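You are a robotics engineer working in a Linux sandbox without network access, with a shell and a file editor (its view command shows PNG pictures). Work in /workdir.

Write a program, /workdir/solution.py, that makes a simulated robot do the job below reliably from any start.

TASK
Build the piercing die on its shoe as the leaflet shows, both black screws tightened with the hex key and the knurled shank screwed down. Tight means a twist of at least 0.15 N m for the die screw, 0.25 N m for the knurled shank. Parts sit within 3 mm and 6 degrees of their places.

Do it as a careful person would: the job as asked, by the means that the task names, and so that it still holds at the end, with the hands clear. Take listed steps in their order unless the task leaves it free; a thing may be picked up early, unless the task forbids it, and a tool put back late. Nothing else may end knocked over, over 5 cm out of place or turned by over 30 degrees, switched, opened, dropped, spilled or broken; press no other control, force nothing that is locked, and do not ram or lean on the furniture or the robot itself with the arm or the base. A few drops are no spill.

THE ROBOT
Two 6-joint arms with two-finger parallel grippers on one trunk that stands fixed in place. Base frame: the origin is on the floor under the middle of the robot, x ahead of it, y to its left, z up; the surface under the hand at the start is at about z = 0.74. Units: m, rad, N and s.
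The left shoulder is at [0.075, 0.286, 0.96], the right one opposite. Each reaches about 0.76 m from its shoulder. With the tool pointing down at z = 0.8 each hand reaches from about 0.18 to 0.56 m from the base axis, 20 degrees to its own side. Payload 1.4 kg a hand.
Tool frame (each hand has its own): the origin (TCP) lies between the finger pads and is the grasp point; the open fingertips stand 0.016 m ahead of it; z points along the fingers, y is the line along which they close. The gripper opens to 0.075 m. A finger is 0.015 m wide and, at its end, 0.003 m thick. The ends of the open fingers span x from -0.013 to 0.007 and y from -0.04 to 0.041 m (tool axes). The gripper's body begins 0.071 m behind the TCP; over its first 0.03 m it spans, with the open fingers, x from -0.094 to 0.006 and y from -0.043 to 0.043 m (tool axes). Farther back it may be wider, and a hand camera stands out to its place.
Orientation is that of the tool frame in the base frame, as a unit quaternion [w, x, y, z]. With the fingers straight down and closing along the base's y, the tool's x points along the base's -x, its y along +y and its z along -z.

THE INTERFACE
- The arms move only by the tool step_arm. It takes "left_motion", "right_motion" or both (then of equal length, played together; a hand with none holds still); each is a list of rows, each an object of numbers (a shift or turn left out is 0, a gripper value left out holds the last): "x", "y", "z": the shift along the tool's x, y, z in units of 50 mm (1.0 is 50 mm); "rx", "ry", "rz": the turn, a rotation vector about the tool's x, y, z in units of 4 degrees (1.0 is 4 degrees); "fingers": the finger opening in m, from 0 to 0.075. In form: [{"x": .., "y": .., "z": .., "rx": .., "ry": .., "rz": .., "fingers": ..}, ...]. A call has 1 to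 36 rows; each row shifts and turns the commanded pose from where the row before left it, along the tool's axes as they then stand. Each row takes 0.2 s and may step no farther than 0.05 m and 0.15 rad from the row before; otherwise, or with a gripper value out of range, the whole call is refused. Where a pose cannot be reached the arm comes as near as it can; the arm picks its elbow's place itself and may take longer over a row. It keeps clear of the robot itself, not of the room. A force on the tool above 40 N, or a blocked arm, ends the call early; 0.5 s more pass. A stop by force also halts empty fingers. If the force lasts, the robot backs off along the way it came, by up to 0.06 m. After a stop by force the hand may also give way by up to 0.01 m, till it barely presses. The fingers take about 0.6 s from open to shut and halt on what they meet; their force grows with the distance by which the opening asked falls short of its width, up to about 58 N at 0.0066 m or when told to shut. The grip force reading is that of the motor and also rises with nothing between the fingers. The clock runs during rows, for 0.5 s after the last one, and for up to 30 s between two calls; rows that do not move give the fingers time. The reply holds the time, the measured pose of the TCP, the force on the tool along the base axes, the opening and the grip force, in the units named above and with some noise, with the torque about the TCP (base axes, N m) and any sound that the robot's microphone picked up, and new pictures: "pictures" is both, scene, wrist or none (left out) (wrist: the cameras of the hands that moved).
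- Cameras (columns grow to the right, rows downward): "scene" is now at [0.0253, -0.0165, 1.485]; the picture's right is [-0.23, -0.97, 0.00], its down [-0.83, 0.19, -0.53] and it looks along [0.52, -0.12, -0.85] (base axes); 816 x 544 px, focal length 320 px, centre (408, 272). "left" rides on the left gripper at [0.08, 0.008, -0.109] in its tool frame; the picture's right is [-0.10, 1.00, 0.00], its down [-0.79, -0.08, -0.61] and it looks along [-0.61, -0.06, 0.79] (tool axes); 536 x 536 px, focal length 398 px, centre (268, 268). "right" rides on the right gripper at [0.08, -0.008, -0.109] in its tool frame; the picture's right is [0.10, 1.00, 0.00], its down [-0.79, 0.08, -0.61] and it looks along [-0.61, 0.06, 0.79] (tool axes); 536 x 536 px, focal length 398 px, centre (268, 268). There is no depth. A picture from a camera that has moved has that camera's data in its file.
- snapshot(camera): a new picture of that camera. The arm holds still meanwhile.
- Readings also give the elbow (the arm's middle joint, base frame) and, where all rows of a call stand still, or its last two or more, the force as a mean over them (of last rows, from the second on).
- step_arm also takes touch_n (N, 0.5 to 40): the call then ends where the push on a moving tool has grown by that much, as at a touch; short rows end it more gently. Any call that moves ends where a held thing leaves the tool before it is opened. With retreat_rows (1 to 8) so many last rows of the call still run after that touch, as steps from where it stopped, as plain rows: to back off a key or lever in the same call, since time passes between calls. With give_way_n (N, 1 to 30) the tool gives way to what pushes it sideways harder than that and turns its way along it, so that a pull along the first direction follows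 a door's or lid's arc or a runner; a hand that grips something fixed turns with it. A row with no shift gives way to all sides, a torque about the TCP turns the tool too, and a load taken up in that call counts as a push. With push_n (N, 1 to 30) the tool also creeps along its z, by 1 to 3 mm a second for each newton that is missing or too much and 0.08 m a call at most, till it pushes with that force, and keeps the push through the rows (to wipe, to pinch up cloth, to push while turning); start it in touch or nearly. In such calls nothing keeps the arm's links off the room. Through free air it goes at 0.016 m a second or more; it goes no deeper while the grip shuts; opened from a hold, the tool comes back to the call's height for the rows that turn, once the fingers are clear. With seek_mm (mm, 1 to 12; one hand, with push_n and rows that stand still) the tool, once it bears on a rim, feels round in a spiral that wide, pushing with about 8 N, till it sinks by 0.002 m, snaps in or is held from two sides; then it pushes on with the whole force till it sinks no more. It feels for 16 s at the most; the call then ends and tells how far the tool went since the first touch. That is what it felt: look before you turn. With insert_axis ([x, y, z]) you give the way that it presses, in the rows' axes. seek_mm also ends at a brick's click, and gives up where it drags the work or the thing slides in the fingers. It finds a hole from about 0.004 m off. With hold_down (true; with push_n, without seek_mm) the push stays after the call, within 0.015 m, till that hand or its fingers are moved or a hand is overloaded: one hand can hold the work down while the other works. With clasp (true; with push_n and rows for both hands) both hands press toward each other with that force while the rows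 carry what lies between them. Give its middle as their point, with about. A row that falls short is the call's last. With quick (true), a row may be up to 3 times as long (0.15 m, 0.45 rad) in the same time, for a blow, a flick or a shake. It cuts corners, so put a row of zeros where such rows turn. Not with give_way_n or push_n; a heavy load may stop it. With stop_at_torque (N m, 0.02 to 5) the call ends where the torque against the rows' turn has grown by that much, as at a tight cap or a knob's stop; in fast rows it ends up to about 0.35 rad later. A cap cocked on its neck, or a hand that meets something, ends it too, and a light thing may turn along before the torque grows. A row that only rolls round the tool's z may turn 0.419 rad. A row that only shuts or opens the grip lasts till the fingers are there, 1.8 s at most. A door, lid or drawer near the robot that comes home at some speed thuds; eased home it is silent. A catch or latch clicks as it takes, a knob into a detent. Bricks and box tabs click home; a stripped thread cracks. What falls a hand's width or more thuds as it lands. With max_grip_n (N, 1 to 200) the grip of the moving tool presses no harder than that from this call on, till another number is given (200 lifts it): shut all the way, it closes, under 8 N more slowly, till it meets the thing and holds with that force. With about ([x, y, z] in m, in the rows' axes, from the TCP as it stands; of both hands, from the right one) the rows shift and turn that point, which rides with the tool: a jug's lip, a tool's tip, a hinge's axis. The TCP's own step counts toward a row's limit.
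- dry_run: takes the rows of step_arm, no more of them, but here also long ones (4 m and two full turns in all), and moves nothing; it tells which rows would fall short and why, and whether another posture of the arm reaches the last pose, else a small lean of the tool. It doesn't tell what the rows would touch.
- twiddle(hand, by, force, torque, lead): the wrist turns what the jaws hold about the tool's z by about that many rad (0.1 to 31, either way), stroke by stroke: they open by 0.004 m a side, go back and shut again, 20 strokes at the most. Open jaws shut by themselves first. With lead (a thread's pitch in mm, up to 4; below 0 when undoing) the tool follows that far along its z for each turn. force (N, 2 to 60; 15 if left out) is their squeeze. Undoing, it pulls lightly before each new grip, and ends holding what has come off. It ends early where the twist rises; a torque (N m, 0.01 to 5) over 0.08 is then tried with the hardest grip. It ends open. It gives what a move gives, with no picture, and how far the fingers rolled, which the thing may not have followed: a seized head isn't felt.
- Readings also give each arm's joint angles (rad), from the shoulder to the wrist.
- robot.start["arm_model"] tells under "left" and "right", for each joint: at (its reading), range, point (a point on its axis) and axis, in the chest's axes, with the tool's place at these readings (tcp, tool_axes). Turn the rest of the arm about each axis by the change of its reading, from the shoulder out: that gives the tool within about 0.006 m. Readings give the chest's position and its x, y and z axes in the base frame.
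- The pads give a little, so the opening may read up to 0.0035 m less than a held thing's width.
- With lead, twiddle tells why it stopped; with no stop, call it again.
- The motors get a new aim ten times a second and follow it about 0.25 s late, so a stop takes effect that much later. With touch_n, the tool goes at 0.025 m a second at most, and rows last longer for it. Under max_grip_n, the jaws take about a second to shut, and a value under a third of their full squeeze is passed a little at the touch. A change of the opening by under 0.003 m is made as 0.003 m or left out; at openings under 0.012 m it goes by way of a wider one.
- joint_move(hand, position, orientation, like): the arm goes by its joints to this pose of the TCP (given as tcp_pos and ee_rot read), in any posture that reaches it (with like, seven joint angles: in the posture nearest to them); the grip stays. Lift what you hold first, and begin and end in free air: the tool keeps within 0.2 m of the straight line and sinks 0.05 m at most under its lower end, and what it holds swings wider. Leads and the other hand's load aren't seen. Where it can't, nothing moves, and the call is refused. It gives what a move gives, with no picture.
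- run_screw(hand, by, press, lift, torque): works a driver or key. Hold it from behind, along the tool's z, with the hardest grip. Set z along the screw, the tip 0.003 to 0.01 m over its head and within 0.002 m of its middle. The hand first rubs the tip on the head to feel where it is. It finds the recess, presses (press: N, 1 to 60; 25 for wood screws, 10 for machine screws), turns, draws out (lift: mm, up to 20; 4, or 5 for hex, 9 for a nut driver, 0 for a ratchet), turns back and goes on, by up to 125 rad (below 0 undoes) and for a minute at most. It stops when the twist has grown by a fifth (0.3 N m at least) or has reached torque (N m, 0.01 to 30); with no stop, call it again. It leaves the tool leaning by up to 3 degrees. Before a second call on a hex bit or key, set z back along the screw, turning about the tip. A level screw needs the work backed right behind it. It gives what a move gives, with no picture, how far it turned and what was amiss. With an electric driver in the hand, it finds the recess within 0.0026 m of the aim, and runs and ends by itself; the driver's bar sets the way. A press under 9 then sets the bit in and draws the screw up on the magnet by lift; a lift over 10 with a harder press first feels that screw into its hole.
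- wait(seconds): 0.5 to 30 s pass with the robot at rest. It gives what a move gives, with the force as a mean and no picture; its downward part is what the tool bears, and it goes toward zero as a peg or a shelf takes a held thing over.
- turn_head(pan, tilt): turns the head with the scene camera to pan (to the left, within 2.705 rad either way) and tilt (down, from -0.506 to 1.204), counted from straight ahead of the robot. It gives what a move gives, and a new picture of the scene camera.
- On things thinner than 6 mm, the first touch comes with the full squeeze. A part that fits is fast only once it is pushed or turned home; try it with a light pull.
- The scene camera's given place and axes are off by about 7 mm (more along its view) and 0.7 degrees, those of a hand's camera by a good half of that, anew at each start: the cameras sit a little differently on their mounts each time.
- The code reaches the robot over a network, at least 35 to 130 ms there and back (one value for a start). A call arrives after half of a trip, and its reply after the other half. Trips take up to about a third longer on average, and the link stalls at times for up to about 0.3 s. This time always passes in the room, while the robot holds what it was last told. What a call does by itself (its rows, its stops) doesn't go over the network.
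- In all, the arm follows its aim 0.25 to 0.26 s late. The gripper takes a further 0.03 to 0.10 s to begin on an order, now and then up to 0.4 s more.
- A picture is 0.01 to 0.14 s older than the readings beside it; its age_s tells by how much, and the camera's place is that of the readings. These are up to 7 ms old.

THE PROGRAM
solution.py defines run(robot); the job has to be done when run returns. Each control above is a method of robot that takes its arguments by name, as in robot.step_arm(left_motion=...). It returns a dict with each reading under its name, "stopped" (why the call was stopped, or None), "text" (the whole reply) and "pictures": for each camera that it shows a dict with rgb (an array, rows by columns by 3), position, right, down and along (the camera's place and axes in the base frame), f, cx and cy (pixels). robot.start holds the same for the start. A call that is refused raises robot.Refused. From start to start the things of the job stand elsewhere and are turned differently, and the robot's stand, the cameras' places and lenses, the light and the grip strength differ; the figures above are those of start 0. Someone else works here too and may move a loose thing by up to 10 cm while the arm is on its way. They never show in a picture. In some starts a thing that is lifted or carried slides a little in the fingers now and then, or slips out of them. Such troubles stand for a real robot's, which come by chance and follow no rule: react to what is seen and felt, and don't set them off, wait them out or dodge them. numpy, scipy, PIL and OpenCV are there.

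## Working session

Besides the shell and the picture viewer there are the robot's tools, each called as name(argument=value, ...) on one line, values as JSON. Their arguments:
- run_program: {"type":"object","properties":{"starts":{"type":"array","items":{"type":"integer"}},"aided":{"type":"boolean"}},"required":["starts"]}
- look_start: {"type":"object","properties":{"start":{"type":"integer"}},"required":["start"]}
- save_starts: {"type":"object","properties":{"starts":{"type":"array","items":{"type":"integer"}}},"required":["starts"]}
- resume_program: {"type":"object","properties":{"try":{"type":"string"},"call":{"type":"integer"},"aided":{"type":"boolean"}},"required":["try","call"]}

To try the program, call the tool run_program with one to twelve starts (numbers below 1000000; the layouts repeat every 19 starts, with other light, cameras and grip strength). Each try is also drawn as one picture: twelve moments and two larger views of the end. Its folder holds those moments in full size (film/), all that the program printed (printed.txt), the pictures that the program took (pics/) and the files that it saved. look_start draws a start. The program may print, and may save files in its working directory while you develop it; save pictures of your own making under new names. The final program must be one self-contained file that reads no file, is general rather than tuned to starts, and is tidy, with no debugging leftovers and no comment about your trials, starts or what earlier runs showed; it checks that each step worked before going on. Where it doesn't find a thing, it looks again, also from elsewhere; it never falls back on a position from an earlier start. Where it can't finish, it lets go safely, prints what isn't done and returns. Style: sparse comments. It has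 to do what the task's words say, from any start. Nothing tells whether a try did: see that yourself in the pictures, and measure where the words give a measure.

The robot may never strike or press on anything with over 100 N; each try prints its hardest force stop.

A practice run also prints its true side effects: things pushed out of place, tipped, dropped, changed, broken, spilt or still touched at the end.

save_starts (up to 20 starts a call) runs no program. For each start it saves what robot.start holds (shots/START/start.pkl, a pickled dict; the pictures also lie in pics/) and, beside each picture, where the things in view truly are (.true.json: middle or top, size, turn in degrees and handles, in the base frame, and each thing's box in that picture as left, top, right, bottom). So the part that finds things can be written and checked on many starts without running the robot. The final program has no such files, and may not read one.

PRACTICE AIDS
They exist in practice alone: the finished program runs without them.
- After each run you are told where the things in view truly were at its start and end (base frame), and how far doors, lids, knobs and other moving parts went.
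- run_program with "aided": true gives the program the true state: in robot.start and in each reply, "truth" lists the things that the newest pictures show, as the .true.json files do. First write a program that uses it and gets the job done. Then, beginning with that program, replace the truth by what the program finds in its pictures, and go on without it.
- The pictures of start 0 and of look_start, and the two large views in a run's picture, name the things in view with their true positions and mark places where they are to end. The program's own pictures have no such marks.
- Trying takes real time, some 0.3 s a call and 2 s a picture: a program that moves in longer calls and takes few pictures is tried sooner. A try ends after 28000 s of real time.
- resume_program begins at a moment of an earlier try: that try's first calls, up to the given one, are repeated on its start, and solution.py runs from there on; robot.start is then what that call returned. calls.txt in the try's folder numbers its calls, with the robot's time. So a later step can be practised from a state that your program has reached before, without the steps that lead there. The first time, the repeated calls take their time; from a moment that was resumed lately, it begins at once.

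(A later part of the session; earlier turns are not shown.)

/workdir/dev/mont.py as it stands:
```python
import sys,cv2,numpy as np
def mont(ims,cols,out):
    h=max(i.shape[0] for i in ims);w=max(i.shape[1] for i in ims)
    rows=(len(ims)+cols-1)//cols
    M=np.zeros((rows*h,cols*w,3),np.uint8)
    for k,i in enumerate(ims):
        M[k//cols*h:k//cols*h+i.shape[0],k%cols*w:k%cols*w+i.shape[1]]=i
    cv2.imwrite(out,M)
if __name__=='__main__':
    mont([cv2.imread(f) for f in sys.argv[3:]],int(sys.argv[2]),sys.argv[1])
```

```bash
cd /workdir; cat src/m8b_screw.py src/m9_build.py src/m9_main.py
```

```text
# ---------------------------------------------------------------- turning screws

PITCH = 1.25


def turned_by(pose, degrees):
    """An upright part's pose after a clockwise turn."""
    return pose @ rot_z(-rad(degrees))


class Stroke:
    """The longest of some clockwise turns that a hand can make with its hold on an upright part."""

    def __init__(self, body, thing, pose, arm, hold, opening, rise, lengths):
        self.arm, self.hold, self.length, self.cost = arm, hold, 0, np.inf
        tools = np.array([turned_by(pose, a) @ hold.pose for a in range(0, 360, 6)])
        ease = np.minimum(arm.margin(tools), arm.margin(shift(z=rise) @ tools))
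        cloud, obstacles = body.cloud(arm, opening, hold.width), Obstacles(body.others(thing))
        for i in np.nonzero(ease > 0.05)[0]:
            ease[i] = min(ease[i], body.gap(cloud, tools[i], obstacles) / 40)
        for length in lengths:
            worst = np.min([np.roll(ease, -k) for k in range(length // 6 + 1)], 0)
            if worst.max() > 0.05:
                self.length, self.start = length, turned_by(pose, 6 * worst.argmax())
                self.cost = 0.12 / min(worst.max(), 0.6) + 600 / length
                break


class Screwer(Handler):
    """Tightens the screws with the key, and the shank by hand."""

    def wind(self, arm, tool, axis, start, end, torque):
        """Turns a tool pose clockwise about an upright axis, in degrees. Returns whether the twist reached a torque."""
        path = [about(axis, -rad(a)) @ tool for a in range(start + 6, end + 1, 6)]
        log = []  #dbg
        if self.follow(arm, path, 29, stop_at_torque=float(np.clip(0.45 - arm.torque[2], 0.1, 0.4))):
            for angle in np.arange(wrap(-yaw_of(arm.pose @ inverse(tool)) - 1) + 1.09, rad(end + 3), 0.07):
                stopped = self.follow(arm, [about(axis, -angle) @ tool], 29)
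                log.append(round(float(arm.torque[2]), 2))  #dbg
                if stopped or arm.torque[2] > torque:
                    break
        note('   wound', np.degrees(-yaw_of(arm.pose @ inverse(tool))), 'Tz', arm.torque[2], log[:12], 'F', arm.force, 'off', apply(arm.pose @ inverse(tool), axis) - axis)  #dbg
        return arm.torque[2] > torque

    def drive(self, screw, stroke):
        """Sets the key into a screw and turns it for one stroke. Returns whether the screw is tight.

        A hard press would bend the wrist and push the tip off the recess, so the height follows the force.
        """
        arm, head, level = stroke.arm, apply(screw.pose, UP * screw.shape.height), -3.5
        grip = inverse(arm.pose) @ self.key.pose
        goal, tip = shift(*head) @ frame(stroke.start[:3, :3], 0) @ inverse(grip), grip[:3, 3]
        aimed = self.descend(arm, goal, tip, np.outer((5.5, 2.5, -0.5), UP), 0.6, 5)
        self.follow(arm, [shift(z=level) @ aimed], 3)
        note('   in', apply(arm.pose, tip) - head, arm.force)  #dbg
        lower = np.clip((head - apply(arm.pose, tip))[2] - 1.2, -0.8, 0.6)
        screw.pose = shift(z=-lower) @ screw.pose
        for start, end in pairwise(angle for angle in (0, 18, 42, 66, 96, 126) if angle <= stroke.length):
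            level = max(level + np.clip(0.35 * (arm.force[2] - 2), -1.5, 1.5), -4.5)
            tight = self.wind(arm, shift(z=level - lower) @ goal, head, start, end, 0.45)
            d = apply(arm.pose, tip) - head; note('    seg', level, 'fw', d @ unit(arm.pose[:3, 2] * (1, 1, 0)), 'z', d[2] + lower)  #dbg
            if tight:
                break
        self.follow(arm, [about(head, rad(6 if tight else 3)) @ arm.pose])
        self.slide(arm, shift(z=19) @ arm.pose, 7)
        self.swing_back(arm, shift(z=14) @ aimed, head)
        return tight

    def swing_back(self, arm, tool, axis):
        angle = wrap(yaw_of(tool @ inverse(arm.pose)) - 2) + 2
        self.follow(arm, [about(axis, a) @ tool for a in np.linspace(-angle, 0, 16)])
        self.anchor(arm)

    def key_plan(self, screws):
        """The stance at the stand, and a stroke for each screw."""
        best, obstacles = (np.inf,), Obstacles(self.others(self.key))
        for arm, hold in product(self.arms, HANDLE_HOLDS):
            stances = []
            for end, skew in product((0, 180), KEY_TURNS):
                seat = Seat(turned_by(self.home.pose, end + skew), [self.stand], 25)
                tool = seat.pose @ hold.pose
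                margin = min(arm.margin(tool), arm.margin(shift(z=35) @ tool))
                if margin > 0.02 and self.gap(self.cloud(arm, 75), tool, obstacles) > 5:
                    cost = 0.12 / min(margin, 0.6) + (skew / 15) ** 2 + hold.cost
                    stances.append(Stance(seat, arm, hold, tool, 35, 0, 40 + abs(skew), cost))
            if stances:
                stance = min(stances, key=lambda s: s.cost)
                strokes = [Stroke(self, self.key, shift(*s.pose[:2, 3], 48), arm, hold, 18, 20, (126, 66)) for s in screws]
                best = min(best, (stance.cost + sum(s.cost for s in strokes), stance, strokes), key=lambda way: way[0])
        if not np.isfinite(best[0]):
            raise Trouble('the key is out of reach')
        note('key plan', best[0], best[1].arm.name, 'tilt', np.degrees(np.arccos(-best[1].hold.pose[2, 2])), best[1].opening - 40, [s.length for s in best[2]])  #dbg
        return best[1:]

    def way_back(self, stance):
        """A stance at the stand with more room for the arm, from which the key is turned to the given one."""
        arm, axis = stance.arm, stance.seat.entry
        cloud, obstacles = self.cloud(arm, 30), Obstacles(self.others(self.key))

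        def ease(angle):
            tools = [about(axis, a) @ stance.tool for a in np.linspace(0, angle, 5)]
            return min(0.3, arm.margin(shift(z=stance.rise) @ tools[-1]), *(self.gap(cloud, T, obstacles) / 25 for T in tools))

        angle = max(rad([0, -10, 10, -20, 20, -30, 30, -40, 40]), key=ease)
        note('  way back', np.degrees(angle), ease(0), ease(angle))  #dbg
        back = Stance(stance.seat, arm, stance.hold, about(axis, angle) @ stance.tool, stance.rise, 0, stance.opening, 0)
        back.turn, back.astray = -angle, stance.astray
        return back

    def return_key(self, origin):
        """Puts the key into its stand with the hold that it has by now, or into the rack where that cannot be done."""
        hold = Hold(inverse(self.grip), origin.hold.pinch, origin.hold.width, 0)
        for seats in ([self.home], self.rack_seats(self.key)):
            if not self.held or self.key_adrift:
                return
            stances = filter(None, (Site(self, self.key, seat, hold=hold).stance(origin.arm, 0) for seat in seats))
            if stance := min(stances, key=lambda stance: stance.cost, default=None):
                note('  return key', stance.cost, stance.seat.hosts[0].kind, np.degrees(wrap(yaw_of(stance.part) - yaw_of(self.home.pose), np.pi)))  #dbg
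                if stance.seat.hosts == origin.seat.hosts:
                    stance.astray = origin.astray
                with suppress(Trouble):
                    self.set_down(self.way_back(stance) if stance.seat is self.home else stance)

    def steady_error(self, stroke, head, vantages, seat):
        """The share of the hand's error that does not turn with the key, from its tip as seen at both ends of a stroke."""
        arm, tool, seen = stroke.arm, stroke.arm.pose, []
        self.watch_key(stroke.hold, vantages, seat)
        self.follow(arm, [about(head, a) @ tool for a in np.linspace(0, -rad(stroke.length), 16)])
        for _ in range(2):
            self.track(self.observe(arm, vantages, seat))
            seen.append((arm.pose[:3, :3], (self.key.pose - arm.pose)[:3, 3] + arm.astray))
            self.swing_back(arm, tool, head)
        (A, a), (B, b) = seen
        turn = B @ A.T
        return np.r_[np.linalg.solve((np.eye(3) - turn)[:2, :2], (b - turn @ a)[:2]), arm.astray[2]].clip(-4, 4)

    def watch_key(self, hold, vantages, seat):
        """Follows the key in the fingers, and gives up the hold once it has slipped far."""
        self.track(self.observe(self.holder, vantages, seat))
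        slip = apply(inverse(self.grip), hold.pinch) - apply(hold.pose, hold.pinch)
        tilt = norm(untwist(self.grip @ hold.pose)[3:])
        note('  held', slip, np.degrees(tilt), self.near(self.key))  #dbg
        if self.key_adrift or abs(slip[0]) > 16 or abs(slip[2] - 3) > 9 or tilt > rad(12):
            raise Trouble('the key has slipped in the fingers')

    def tighten(self, screw, stroke):
        """Sets the key into a screw and turns it, stroke by stroke, till it has met the torque twice."""
        arm, upright = stroke.arm, frame(stroke.start[:3, :3], 0)
        seat = Seat(screw.pose, [t for t in self.things if t.firm and t.kind in ('block', 'button')], 50)
        head = apply(screw.seat.pose, UP * screw.shape.height)
        self.use(arm)
        self.travel(arm, shift(*head + 14 * UP) @ upright @ inverse(self.grip))
        swept = [turned_by(stroke.start, a) @ stroke.hold.pose for a in np.linspace(0, stroke.length, 7)]
        vantages = self.vantages(arm, head + np.outer((1, 15, 50), UP), swept)
        steady, tight = self.steady_error(stroke, head, vantages, seat), 0
        note('  steady', steady)  #dbg
        for _ in range(4500 // stroke.length):
            self.watch_key(stroke.hold, vantages, seat)
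            arm.astray = steady
            note('  head', head, (screw.seat.pose - screw.pose)[2, 3], self.near(screw))  #dbg
            tight += self.drive(screw, stroke)
            if tight == 2:
                return
        raise Trouble('a screw does not get tight')

    def screw_down(self, shank, seat):
        """Turns the standing shank by its knurled rim till it is tight in its seat."""
        strokes = [Stroke(self, shank, shift(z=3) @ seat.pose, arm, hold, 58, 52, range(168, 40, -18))
                   for arm, hold in product(self.arms, holds('shank'))
                   if hold.width == 44 and hold.pinch[2] in (8, 11) and hold.pose[2, 2] < -0.3]
        stroke = min(strokes, key=lambda s: s.cost + s.hold.cost + 3 * s.hold.pose[2, 2])
        if not stroke.length:
            raise Trouble('the shank is out of reach')
        arm, axis, tool = stroke.arm, seat.entry, shift(z=-3) @ stroke.start @ stroke.hold.pose
        note('stroke', arm.name, stroke.length, stroke.cost, stroke.hold.pinch, 'tilt', np.degrees(np.arccos(-stroke.hold.pose[2, 2])))  #dbg
        self.use(arm)
        self.travel(arm, shift(z=55) @ tool, 58)
        height, tight = shank.pose[2, 3] - seat.pose[2, 3], False
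        self.descend(arm, shift(z=height) @ tool, (0, 0, 10), np.outer((30, 12, 3), UP))
        for count in range(2400 // stroke.length):
            goal = shift(z=max(height - count * PITCH * stroke.length / 360, 0.5)) @ tool
            self.slide(arm, goal)
            self.stay(arm, 1, fingers=0)
            note('  grip', arm.width, apply(arm.pose @ inverse(goal), axis) - axis, self.near(shank))  #dbg
            if gripped := arm.width > 40:
                tight = self.wind(arm, shift(z=-2) @ goal, axis, 0, stroke.length, 0.55)
                self.follow(arm, [about(axis, rad(3.5)) @ arm.pose])
            self.stay(arm, 1, fingers=58)
            if tight or not gripped:
                break
            self.swing_back(arm, goal, axis)
        self.slide(arm, shift(z=55) @ arm.pose)
        shank.pose, shank.seat = seat.pose, seat
        self.inspect(shank, self.observe(arm, self.vantages(arm, seat.entry + np.outer((6, 14), UP), [arm.pose]), seat))
        if not tight:
            raise Trouble('the shank does not get tight')


# ---------------------------------------------------------------- the job

# The leaflet's steps: part, its places on the shoe, height of its foot there, height of the mouth that it meets,
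# how early it may be let go, and the parts by which it is aimed.
STEPS = (('pin', PINS, 5, 25, (0, 3, 6), ('shoe',)),
         ('block', ((0, 0),), 25, 40, (0, 3), ('shoe', 'pin')),
         ('button', PUNCHES, 25, 41, (0, 3, 6), ('block',)),
         ('screw', SCREWS, 24.5, 41, (0, 3, 6), ('block', 'button')),
         ('pillar', PILLARS, 5.5, 25, (0,), ('shoe', 'block')),
         ('spring', PILLARS, 25, 116, (0, 8, 16), ('pillar',)),
         ('plate', ((0, 0),), 75, 116, (0,), ('shoe', 'pillar')),
         ('bush', PILLARS, 75, 116, (0, 3, 6), ('pillar',)),
         ('punch', PUNCHES, 56, 93, (0, 4, 8), ('plate',)),
         ('shank', ((0, 0),), 92.5, 103, (0,), ('plate', 'punch')))


class Builder(Screwer):
    """Works through the leaflet."""

    def __init__(self, robot):
        super().__init__(robot)
        self.jobs = [('find the parts', 'prepare', ())]
        for step in STEPS:
            self.jobs += [(f'fit a {step[0]}', 'fit', (step, place)) for place in step[1]]
            if step[0] == 'screw':
                self.jobs += [('tighten the screws', 'tighten_screws', ()), ('put the key back', 'stow_key', ())]
        self.jobs += [('screw the shank down', 'tighten_shank', ()), ('leave the key in its stand', 'stow_key', ())]
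        self.tight, self.origin = [], None

    def parts(self, kind, firm):
        return [t for t in self.things if t.kind == kind and t.firm == firm]

    def seat(self, step, place):
        kind, _, foot, mouth, _, hosts = step
        pose = self.shoe.pose @ shift(*place, foot)
        if kind in ('punch', 'shank'):
            plate = self.parts('plate', True)[0].pose
            pose = flat(*plate[:2, 3], yaw_of(plate)) @ shift(*place, foot)
        hosts = [t for t in self.things if t.firm and t.kind in hosts]
        if kind in ('spring', 'bush'):
            hosts = [min(hosts, key=lambda t: norm((t.middle - pose[:3, 3])[:2]))]
        return Seat(pose, hosts, mouth)

    def put_back(self):
        """Returns a held part to where it was taken, or else to a free place."""
        if self.held and self.held is self.key:
            self.return_key(self.origin)
        if self.held and not self.origin.skew and not self.key_adrift:
            with suppress(Trouble):
                self.set_down(self.origin)
        if self.held:
            self.lay_down(self.origin.part)

    def attempt(self, action, *arguments):
        """Tries an action; after a mishap the hands are emptied and what was lost is looked for."""
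        try:
            try:
                action(*arguments)
                return True
            except Trouble as trouble:
                note('TROUBLE', trouble)  #dbg
                print(f'Mishap: {trouble}.')
                self.put_back()
        except Lost as lost:
            note('LOST', lost)  #dbg
            print(f'Mishap: {lost}.')
            self.find_again(lost.thing)
        return False

    def carry(self, thing, source, target):
        note(thing.kind, 'plan', source.arm.name, source.cost, target.cost, 'tilt', round(np.degrees(np.arctan2(source.hold.pose[0, 2], -source.hold.pose[2, 2]))), source.hold.pose[:3, 3], 'drop', target.drop, thing.middle, 'to', target.seat.pose[:3, 3])  #dbg
        self.origin = source
        self.pick(thing, source)
        self.set_down(self.way_back(target) if self.stand in target.seat.hosts else target)

    def try_carrying(self, thing, source, target):
        """Returns whether it worked. A grasp that failed, and its like, is less welcome from then on."""
        done = self.attempt(self.carry, thing, source, target)
        for hold in () if done else holds(thing.kind):
            hold.cost += 1.5 * (hold.width == source.hold.width and norm((hold.pose - source.hold.pose)[:3, :3]) < 0.3)
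        return done

    def put_aside(self, thing, keep_out=()):
        """Moves a part to a place from which it is easily fitted. Returns whether there was a way."""
        if thing is self.key:
            site = Site(self, thing, self.home)
        else:
            _, places, foot, mouth, drops, _ = next(step for step in STEPS if step[0] == thing.kind)
            fixed = [t for t in self.things if t.firm and t.kind != thing.kind]
            site = Site(self, thing, Seat(self.shoe.pose @ shift(*places[0], foot), (), mouth), drops, fixed)
        _, source, target = self.route(thing, site, False, keep_out)
        if source:
            self.try_carrying(thing, source, target)
        return bool(source)

    def make_room(self, thing):
        """Puts aside what keeps the hands from a part. Returns whether there was such a thing to move."""
        blocker, keep_out = self.in_the_way(thing)
        if blocker: note('make room', thing.kind, blocker.kind)  #dbg
        return bool(blocker) and self.put_aside(blocker, keep_out)

    def bring(self, kind, seat, drops):
        """Brings a loose part of a kind to a seat, and returns it."""
        checked = False
        for _ in range(12):
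            if not self.parts(kind, False):
                self.search(self.shoe.middle, np.inf, 0)
            others = [t for t in self.things if t.firm or not (t.seat and t.seat.hosts == seat.hosts and t.kind == kind)]
            site = Site(self, Thing(kind, seat.pose), seat, drops, others)
            ways = [(*self.route(thing, site), thing) for thing in self.parts(kind, False)]
            if not ways:
                raise Trouble(f'no {kind} is to be seen')
            _, source, target, thing = min(ways, key=lambda way: (way[3] in others, way[0]))
            if (not source or source.cost > 6) and self.make_room(thing):
                continue
            if not source and checked:
                raise Trouble(f'no {kind} is within reach')
            if not source:
                self.find_again(thing)
                checked = True
            elif self.try_carrying(thing, source, target) and target.seat is seat:
                return thing
        raise Trouble(f'the {kind} could not be brought to its place')

    def fit(self, step, place):
        self.bring(step[0], self.seat(step, place), step[4]).firm = True

    def use_key(self):
        screws = [screw for screw in self.parts('screw', True) if screw not in self.tight]
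        stance, strokes = self.key_plan(screws)
        self.origin = stance
        self.pick(self.key, stance)
        for screw, stroke in zip(screws, strokes):
            save(self)  #dbg
            self.tighten(screw, stroke)
            self.tight.append(screw)
        save(self)  #dbg
        self.put_back()

    def tighten_screws(self):
        for _ in range(16):
            self.stow_key()
            self.attempt(self.use_key)
            if len(self.tight) == 2:
                return
        raise Trouble('the screws do not get tight')

    def stow_key(self):
        def stowed():
            return (self.key and self.stand in self.seat_of(self.key).hosts
                    and abs(wrap(yaw_of(self.key.pose) - yaw_of(self.home.pose), np.pi)) < rad(27))

        if stowed():
            self.attempt(self.check_key, min(self.arms, key=lambda arm: norm(arm.base - self.key.middle)))
        if not stowed():
            self.bring('key', self.home, (0,))

    def tighten_shank(self):
        step, place = STEPS[-1], (0, 0)
        for _ in range(3):
            if not self.parts('shank', True):
                self.fit(step, place)
            seat = self.seat(step, place)
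            seat.pose = shift(z=-5.2) @ seat.pose
            if self.attempt(self.screw_down, self.parts('shank', True)[0], seat):
                return
        raise Trouble('the shank does not get tight')

    def fetch_early(self):
        """Brings forward the parts that the die would cut off."""
        for step in STEPS[5:]:
            for thing in self.parts(step[0], False):
                if thing in self.things and self.cut_off(thing):
                    self.make_room(thing)
                    if thing in self.things:
                        self.put_aside(thing)

    def prepare(self):
        self.find_fixtures()
        gather(self, self.reply)  #dbg
        self.calibrate()
        self.map_bench()
        self.take_stock()
        finish(self); save(self)  #dbg
        self.fetch_early()

    def build(self):
        while self.jobs:
            if self.calls: save(self, self.jobs[0][0])  #dbg
            _, method, arguments = self.jobs[0]
            getattr(self, method)(*arguments)
            self.jobs.pop(0)

    def withdraw(self):
        """Lays down what a hand still holds, and takes both hands away."""
        self.put_back()
        for arm in sorted(self.arms, key=lambda arm: -arm.pose[2, 3]):
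            self.park(arm)


def run(robot):
    builder = Builder(robot)
    for stage in (builder.build, builder.withdraw):
        try:
            stage()
        except Exception as trouble:
            print(f'Stopped: {trouble}.')
    print('Not done: ' + '; '.join(job[0] for job in builder.jobs) + '.' if builder.jobs else 'The die is built.')
```

```bash
cd /workdir; cat src/m3_things.py; ls runs/075_start135 runs/075_start135/shots | head -80; cat dev/sh.py dev/pm.py
```

```text
# ---------------------------------------------------------------- things

COLOURS = ['steel', 'polished', 'black', 'brass', 'bronze', 'blue', 'grey', 'bright', 'hole', 'cream', 'red']


def ring(x, y, z, radius, count=24):
    """Points on a level circle and their tangents."""
    a = np.arange(count) * 2 * np.pi / count
    return np.c_[x + radius * np.cos(a), y + radius * np.sin(a), z + 0 * a], np.c_[-np.sin(a), np.cos(a), 0 * a]


def polygon(corners, step):
    """Points along a closed polygon and their tangents."""
    sides = np.roll(corners, -1, 0) - corners
    ends = np.r_[0, np.cumsum(norm(sides, axis=1))]
    count = max(int(ends[-1] / step), 8)
    at = (np.arange(count) + 0.5) * ends[-1] / count
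    i = np.searchsorted(ends, at) - 1
    tangents = unit(sides[i])
    return corners[i] + tangents * (at - ends[i])[:, None], tangents


class Solid:
    """An upright cylinder (one size) or slab with cut corners (two sizes), from z0 to z1."""

    def __init__(self, z0, z1, size, colour, corner=0.0, chamfer=0.6, at=np.eye(4), sides=24):
        self.round = np.isscalar(size)
        self.half = np.r_[np.ones(2) * size, z1 - z0] / 2
        self.pose = at @ shift(z=(z0 + z1) / 2)
        self.colour, self.corner, self.chamfer, self.sides = colour, corner, chamfer, sides
        h = self.half[2]
        self.vertices = np.vstack([self.section(z, inset) for z, inset in
                                   ((-h, chamfer), (chamfer - h, 0), (h - chamfer, 0), (h, chamfer))])

    def section(self, z, inset=0.0):
        a, b = self.half[:2] - inset
        if self.round:
            return apply(self.pose, ring(0, 0, z, a, self.sides)[0])
        c = max(self.corner, 0.1)
        half = np.array([(a, b - c), (a - c, b), (c - a, b), (-a, b - c)])
        return apply(self.pose, np.c_[np.vstack([half, -half]), np.full(8, z)])

    def surface(self, step):
        """Points on the solid, and their normals times the area that each stands for."""
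        a, b, h = self.half
        levels = max(round(2 * h / step), 2)
        points, normals = [], []
        for z in ((np.arange(levels) + 0.5) / levels * 2 - 1) * h:
            around, tangents = polygon(self.section(z), step)
            points.append(around)
            normals.append(np.cross(tangents, self.pose[:3, 2]) * norm(np.diff(around, axis=0), axis=1).max() * 2 * h / levels)
        fine = min(step * 0.7, a / 2.6)
        x, y = np.meshgrid(*(np.arange(0.5 - round(w / fine), round(w / fine)) * w / round(w / fine) for w in (a, b)))
        inside = np.hypot(x, y) < a if self.round else abs(x) + abs(y) < a + b - self.corner
        for s in (-1, 1):
            points.append(apply(self.pose, np.c_[x[inside], y[inside], np.full(inside.sum(), s * h)]))
            normals.append(np.tile(s * self.pose[:3, 2] * 4 * a * b / x.size, (inside.sum(), 1)))
        return np.vstack(points), np.vstack(normals)


class Shape:
    """Solids, and the mouths (x, y, z, radius) of the holes in their top faces."""

    def __init__(self, solids, holes=()):
        self.solids, self.holes = solids, np.reshape(holes, (-1, 4))
        self.vertices = np.vstack([s.vertices for s in solids])
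        self.height = self.vertices[:, 2].max()
        self.radius = norm(self.vertices[:, :2], axis=1).max()
        self.round = all(s.round for s in solids)
        self.skin = np.vstack([polygon(s.section(z), 8 + self.radius / 10)[0] for s in solids
                               for z in np.linspace(-s.half[2], s.half[2], 2 + int(s.half[2] / 8))])
        faces = [s.surface(1.6 + (self.radius + self.height / 4) / 14) for s in solids]
        self.points, self.normals = (np.vstack(column) for column in zip(*faces))
        self.colours = np.repeat([COLOURS.index(s.colour) for s in solids], [len(f[0]) for f in faces])
        for x, y, z, radius in self.holes:
            mouth = (norm(self.points[:, :2] - (x, y), axis=1) < radius) & (self.normals[:, 2] != 0)
            self.colours[mouth] = COLOURS.index('hole')


def turned(*steps, bore=0):
    """A round part from its (length, diameter, colour) steps, foot first."""
    levels = np.cumsum([0] + [step[0] for step in steps])
    solids = [Solid(z0, z1, d, colour) for z0, z1, (_, d, colour) in zip(levels, levels[1:], steps)]
    return Shape(solids, [(0, 0, levels[-1], bore / 2)] if bore else ())


def drilled(size, corner, height, colour, holes, extras=()):
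    return Shape([Solid(0, height, size, colour, corner, 0.3), *extras], [(x, y, height, r) for x, y, r in holes])


def clamps(x, size, height, colour, bolt=(15, 7)):
    return [solid for s in (-1, 1) for solid in (Solid(0, height, size, colour, at=shift(s * x)),
                                                 Solid(height, height + bolt[1], bolt[0], colour, at=shift(s * x)))]


PINS, SCREWS = ((-23, 18), (23, -18)), ((23, 18), (-23, -18))
PILLARS, PUNCHES = ((-58, 0), (58, 0)), ((-12.5, 0), (12.5, 0))
RACK_HOLES = ((-75, 55, 8.4), (-25, 55, 8.4), (25, 55, 5.4), (75, 55, 5.4), (-75, 0, 5.4), (-25, 0, 5.4),
              (25, 0, 4), (75, 0, 4), (-50, -55, 4.4), (0, -55, 8.4), (50, -55, 8.4))
LEAN = shift(z=4) @ rot_y(np.pi / 6)


def holes(places, radius):
    return [(x, y, radius) for x, y in places]


SHAPES = {
    'shoe': drilled((180, 100), 6, 25, 'grey', holes(PILLARS, 9) + holes(PINS, 5.9) + holes(SCREWS, 4.85),
                    clamps(104, (28, 40), 8, 'grey')),
    'rack': drilled((200, 165), 4, 25, 'cream', RACK_HOLES, clamps(111, (22, 22), 5, 'cream')),
    'block': drilled((68, 56), 3, 16, 'grey', holes(PINS, 6.1) + holes(SCREWS, 4.9) + holes(PUNCHES, 9.1)),
    'plate': drilled((160, 50), 5, 18, 'bright', holes(PILLARS, 13.1) + holes(PUNCHES, 6.1) + [(0, 0, 5.1)]),
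    'pin': turned((35, 10, 'steel')),
    'button': turned((16, 16, 'brass'), (9, 19, 'brass'), bore=10.5),
    'screw': turned((21, 8, 'black'), (8, 13, 'black')),
    'pillar': turned((110, 16, 'polished')),
    'spring': turned((50, 32, 'blue'), bore=18),
    'bush': turned((18, 24, 'bronze'), (9, 30, 'bronze'), bore=17),
    'punch': turned((37, 10, 'steel'), (10, 14, 'black')),
    'shank': turned((16, 7, 'black'), (10, 44, 'black'), (37, 20, 'steel')),
    'stand': drilled((50, 55), 4, 25, 'cream', [(0, 0, 4.4)], clamps(35, (16.5, 17), 4, 'cream', (10.5, 5.5))),
    'key': Shape([Solid(0, 100, 6.75, 'black', sides=6), Solid(100, 118, (80, 18), 'red', 3, 2.5)]),
    'leaflet': Shape([Solid(0, 300, (150, 423), 'cream', at=LEAN @ shift(74)), Solid(0, 4, (300, 423), 'cream', at=shift(149))]),
    'card': Shape([Solid(-1, 0, (297, 420), 'cream', chamfer=0)]),
    'die': Shape([Solid(25, 116, (160, 50), 'grey')]),
    'hand': Shape([Solid(-85, -45, (104, 96), 'black', at=shift(-44)), Solid(-215, -85, 80, 'black', at=shift(-44)),
                   Solid(-130, -98, (110, 50), 'black', at=shift(50))]),
    'trunk': Shape([Solid(45, 116, (260, 850), 'grey', at=shift(38)), Solid(110, 800, 110, 'grey'),
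                    *[Solid(110, 260, 120, 'grey', at=shift(60, y)) for y in (-300, 300)]]),
}


PARTS = {'pin': 2, 'block': 1, 'button': 2, 'screw': 2, 'pillar': 2, 'spring': 2, 'plate': 1, 'bush': 2, 'punch': 2,
         'shank': 1, 'key': 1}
REVERSIBLE = ('pin', 'pillar', 'spring')
# How far from upright a part comes to rest on a flat top, in degrees.
RESTS = {'pin': (0, 90), 'block': (0,), 'button': (0, 85, 180), 'screw': (81, 180), 'pillar': (90,),
         'spring': (0, 90), 'plate': (0,), 'bush': (0, 81, 180), 'punch': (0, 87), 'shank': (108,), 'key': (90,)}


def resting(kind, tilt):
    """Pose of a part that rests at the origin."""
    T = (rot_x if kind == 'key' else rot_y)(rad(tilt)) @ shift(z=-SHAPES[kind].height / 2)
    return shift(z=-apply(T, SHAPES[kind].vertices)[:, 2].min()) @ T


class Thing:
    seat = None

    def __init__(self, kind, pose):
        self.kind, self.shape, self.pose = kind, SHAPES[kind], pose
        self.firm = kind not in PARTS

    @property
    def middle(self):
        return apply(self.pose, UP * self.shape.height / 2)

    @property
    def top(self):
        """Height of the level face on which a part may lie, or None."""
        if self.firm and self.kind in ('shoe', 'rack', 'block', 'plate'):
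            return self.pose[2, 3] + self.shape.holes[0, 2]


def whole_hand(arm):
    """A hand with its fingers, as a thing that may be in the way of a view."""
    hand, fingers = Thing('hand', arm.pose), []
    for z, side in product(range(16, -56, -6), (-1, 1)):
        low, thick = (np.interp(5 - z, -FINGER[:, 0], FINGER[:, i]) for i in (1, 2))
        fingers.append(Solid(z - 8, z + 2, (11 - low, thick + 3), 'black',
                             at=shift((7 + low) / 2, side * (arm.width + thick + 1) / 2)))
    hand.shape = Shape(hand.shape.solids + fingers)
    return hand


class Obstacles:
    """Distances to the solids of some things."""

    def __init__(self, things):
        solids = [(t.pose @ s.pose, s) for t in things for s in t.shape.solids]
        self.back = np.array([inverse(T)[:3] for T, _ in solids]).reshape(-1, 3, 4)
        self.half = np.array([s.half for _, s in solids]).reshape(-1, 3, 1)
        self.round = np.array([s.round for _, s in solids], bool)

    def each(self, points, chosen=slice(None)):
        back, half, is_round = self.back[chosen], self.half[chosen], self.round[chosen]
        local = abs(back[:, :, :3] @ points.T + back[:, :, 3:])
        local[is_round, 0] = np.hypot(local[is_round, 0], local[is_round, 1])
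        local[is_round, 1] = 0
        local -= half
        return np.where(local.max(1) > 0, np.sqrt((np.maximum(local, 0) ** 2).sum(1)), local.max(1))

    def distance(self, points, horizon=30.0):
        """Distance of each point to the nearest solid, up to the horizon."""
        centre = points.mean(0)
        near = self.each(centre[None])[:, 0] < norm(points - centre, axis=1).max() + horizon
        return self.each(points, near).min(0, initial=horizon)

    def hidden(self, points, eye):
        """Which points lie behind a solid, seen from the eye."""
        start = self.back[:, :, :3] @ points.T + self.back[:, :, 3:]
        ray = self.back[:, :, :3] @ unit(eye - points).T
        ray[abs(ray) < 1e-9] = 1e-9
        half = self.half - 0.9
        a, b = (-half - start) / ray, (half - start) / ray
        enter, leave = np.minimum(a, b), np.maximum(a, b)
        s, r = start[self.round, :2], ray[self.round, :2]
        square = (r * r).sum(1)
        nearest = -(s * r).sum(1) / square
        room = nearest ** 2 - ((s * s).sum(1) - half[self.round, 0] ** 2) / square
        chord = np.where(room > 0, np.sqrt(abs(room)), -1)
        enter[self.round, 0], leave[self.round, 0] = nearest - chord, nearest + chord
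        return (np.maximum(enter.max(1), 0) < np.minimum(leave.min(1), norm(eye - points, axis=1))).any(0)
runs/075_start135:
calls.txt
film
film.png
log.pkl
notes.txt
pics
printed.txt
shots
solution.py
state173.pkl
state236.pkl
state782.pkl

runs/075_start135/shots:
0080_001_key.pkl
0080_001_key.png
0080_002_key.pkl
0080_002_key.png
0080_003_key.pkl
0080_003_key.png
0080_004_key.pkl
0080_004_key.png
0179_005_spot.pkl
0179_005_spot.png
0193_006_track.pkl
0193_006_track.png
0193_007_track.pkl
0193_007_track.png
0199_008_track.pkl
0199_008_track.png
0242_009_spot.pkl
0242_009_spot.png
0280_010_spot.pkl
0280_010_spot.png
0319_011_spot.pkl
0319_011_spot.png
0447_012_spot.pkl
0447_012_spot.png
0496_013_spot.pkl
0496_013_spot.png
0543_014_spot.pkl
0543_014_spot.png
0681_015_spot.pkl
0681_015_spot.png
0685_016_spot.pkl
0685_016_spot.png
0733_017_spot.pkl
0733_017_spot.png
0776_018_spot.pkl
0776_018_spot.png
0779_019_spot.pkl
0779_019_spot.png
0782_020_spot.pkl
0782_020_spot.png
import sys,glob,cv2
from mont import mont
d=sorted(glob.glob(f'/workdir/runs/{sys.argv[1]}'))[-1];pat=sys.argv[2] if len(sys.argv)>2 else '';lo,hi=(int(a) for a in sys.argv[3:5]) if len(sys.argv)>4 else (0,1e9)
F=[f for f in sorted(glob.glob(d+'/shots/*.png')) if any(p in f.split('/')[-1] for p in pat.split(',')) and lo<=int(f.split('/')[-1][:4])<=hi][:16]
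mont([cv2.imread(f) for f in F],4 if len(F)>6 or len(F)==4 else min(3,len(F)),'/workdir/v/a.png');print(len(F))
import sys,glob,cv2,numpy as np
from mont import mont
run,lo,hi=sys.argv[1],int(sys.argv[2]),int(sys.argv[3]);cols=int(sys.argv[4]) if len(sys.argv)>4 else 4
fs=sorted(((int(f.split('/')[-1].split('_')[0]),f) for f in glob.glob(f'/workdir/runs/{run}/pics/*.png')))
ims=[]
for n,f in fs:
    if lo<=n<=hi:
        im=cv2.imread(f)[:420];im=cv2.resize(im,(400,313),interpolation=cv2.INTER_AREA);cv2.putText(im,f.split('/')[-1],(4,16),0,.5,(0,255,255),1);ims.append(im)
mont(ims,cols,'/workdir/v/a.png')
```

```bash
cd /workdir/dev; export OMP_NUM_THREADS=1; python sh.py 075_start135 spot,track 190 800; cp ../v/a.png ../v/b.png; python sh.py 075_start144 spot,track 190 900; cat ../runs/075_start135/notes.txt | sed -n '/^key plan/,$p' | head -60
```

```text
15
16
key plan 10.53 right tilt 8.0 0 [126, 126]
    wide 0.9 89 0.92 90
  sight key 0.92 90 [0.18 0.64 2.1 ] 0.1
   miss [-0.32 -0.22  0.24]
  grip 17.1 18 [-0.22  0.3   0.25 -0.24  0.17  0.09]
  vantages 100 [(303, 65, 18)] barred 0
   host right 0.99 139 [ 0.08  1.47 -0.12  0.14  0.01  0.04] [0.35 0.35 0.46]
   host left 0.72 214 [-2.47  1.91  0.75  0.21  0.49 -0.13] [0.38 0.66 0.45]
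    wide 0.14 165 0.15 164
    wide 0.14 163 0.33 158
  SLID 0 0.15 164 0.33 158 [-5.94 18.86 -0.29]
    wide 0.12 159 0.09 164
    wide 0.12 179 0.15 186
   track 2 0.33 158 [-7.64 20.11 -0.77] arm [0. 0. 0.] [0.62 0.37 0.46]
  held [0. 0. 0.] 0.0 
TROUBLE the key has slipped in the fingers
  lay down [ 249.15 -233.46  103.04] 0.27
    wide 0.03 65 0.03 64
    wide 0.03 65 0.02 65
    wide 0.02 64 0.0 63
    wide 0.0 63 0.0 62
   track 1 0.03 65 [0.11 0.07 0.43] arm [0. 0. 0.] [2.79 0.72 1.32]
   miss [0.05 0.01 0.12]
   down -1.01 -1 [-0.29  0.69] F [ 0.3 -0.4  1.7] 0.5
sweep 79 9 4 0
  part bush [ 182.95 -128.75   13.5 ] 0 2.24 2421 5.34
  part spring [ 325.53 -325.47   25.  ] 0 1.83 2773 5.42
  part key [ 244.75 -135.17    9.  ] 90 0.45 1396 5.5
== state 236 stow
key plan right 2.24 8.78 tilt 0 [ -0.   -12.08  68.13] drop 0 [ 244.75 -135.17    9.  ] to [ 455.24 -391.75    4.31]
    wide 0.17 140 0.21 141
  spot key q 0.22 0.73 share 0.21 141 [7. 1. 0.] [-0.46 -2.65  0.32 -0.51]
LOST the key is not where it was
sweep 69 10 1 0
  part bush [ 182.58 -128.19   13.5 ] 0 2.09 2194 6.73
  part key [ 247.11 -134.23    9.  ] 90 0.39 1233 7.07
  part screw [219.19 -58.76   6.13] 81 1.35 605 7.0
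  part pin [ 242.57 -213.81    5.  ] 90 1.27 397 6.76
key plan right 1.49 8.33 tilt 0 [ 0. 13. 78.] drop 0 [ 247.11 -134.23    9.  ] to [374.78 218.89   6.  ]
  spot key q 0.7 1.0 share 0.32 162 [1. 4. 0.] [-0.36 -0.89  0.54  0.28]
   miss [ 0.51 -0.24 -0.03]
  grip 0.0 6.75 [-0.49 -0.05  0.02 -0.03  0.04 -0.01]
LOST the key did not come between the fingers
sweep 66 8 1 0
  part bush [ 182.97 -128.17   13.5 ] 0 2.34 2517 6.12
  part key [ 247.23 -134.23    9.  ] 90 0.5 1537 5.88
  part pin [255.   -43.43  17.5 ] 0 2.62 395 7.0
  part screw [219.47 -57.78   6.13] 81 1.47 654 6.0
key plan right 1.49 8.33 tilt 0 [ 0. 13. 78.] drop 0 [ 247.23 -134.23    9.  ] to [374.78 218.89   6.  ]
  spot key q 0.7 1.0 share 0.37 169 [0. 4. 0.] [-0.01 -0.8  -0.04  0.34]
   miss [-0.39 -0.26  0.02]
  grip 0.0 6.75 [-0.39  0.04  1.02  0.05 -0.03 -0.04]
LOST the key did not come between the fingers
sweep 66 9 1 0
  part bush [ 183.92 -128.17   13.5 ] 0 2.18 2351 7.3
  part screw [219.05 -58.75   6.13] 81 1.3 582 7.28
  part pin [ 240.57 -226.88    5.  ] 90 1.35 439 7.0
  settle 2 [-2.9  3.9 -2. ] [-0.02 -0.03  0.03]
sweep 240 25 19 0
  part bush [ 183.39 -128.83   13.5 ] 0 2.25 2560 7.51
```

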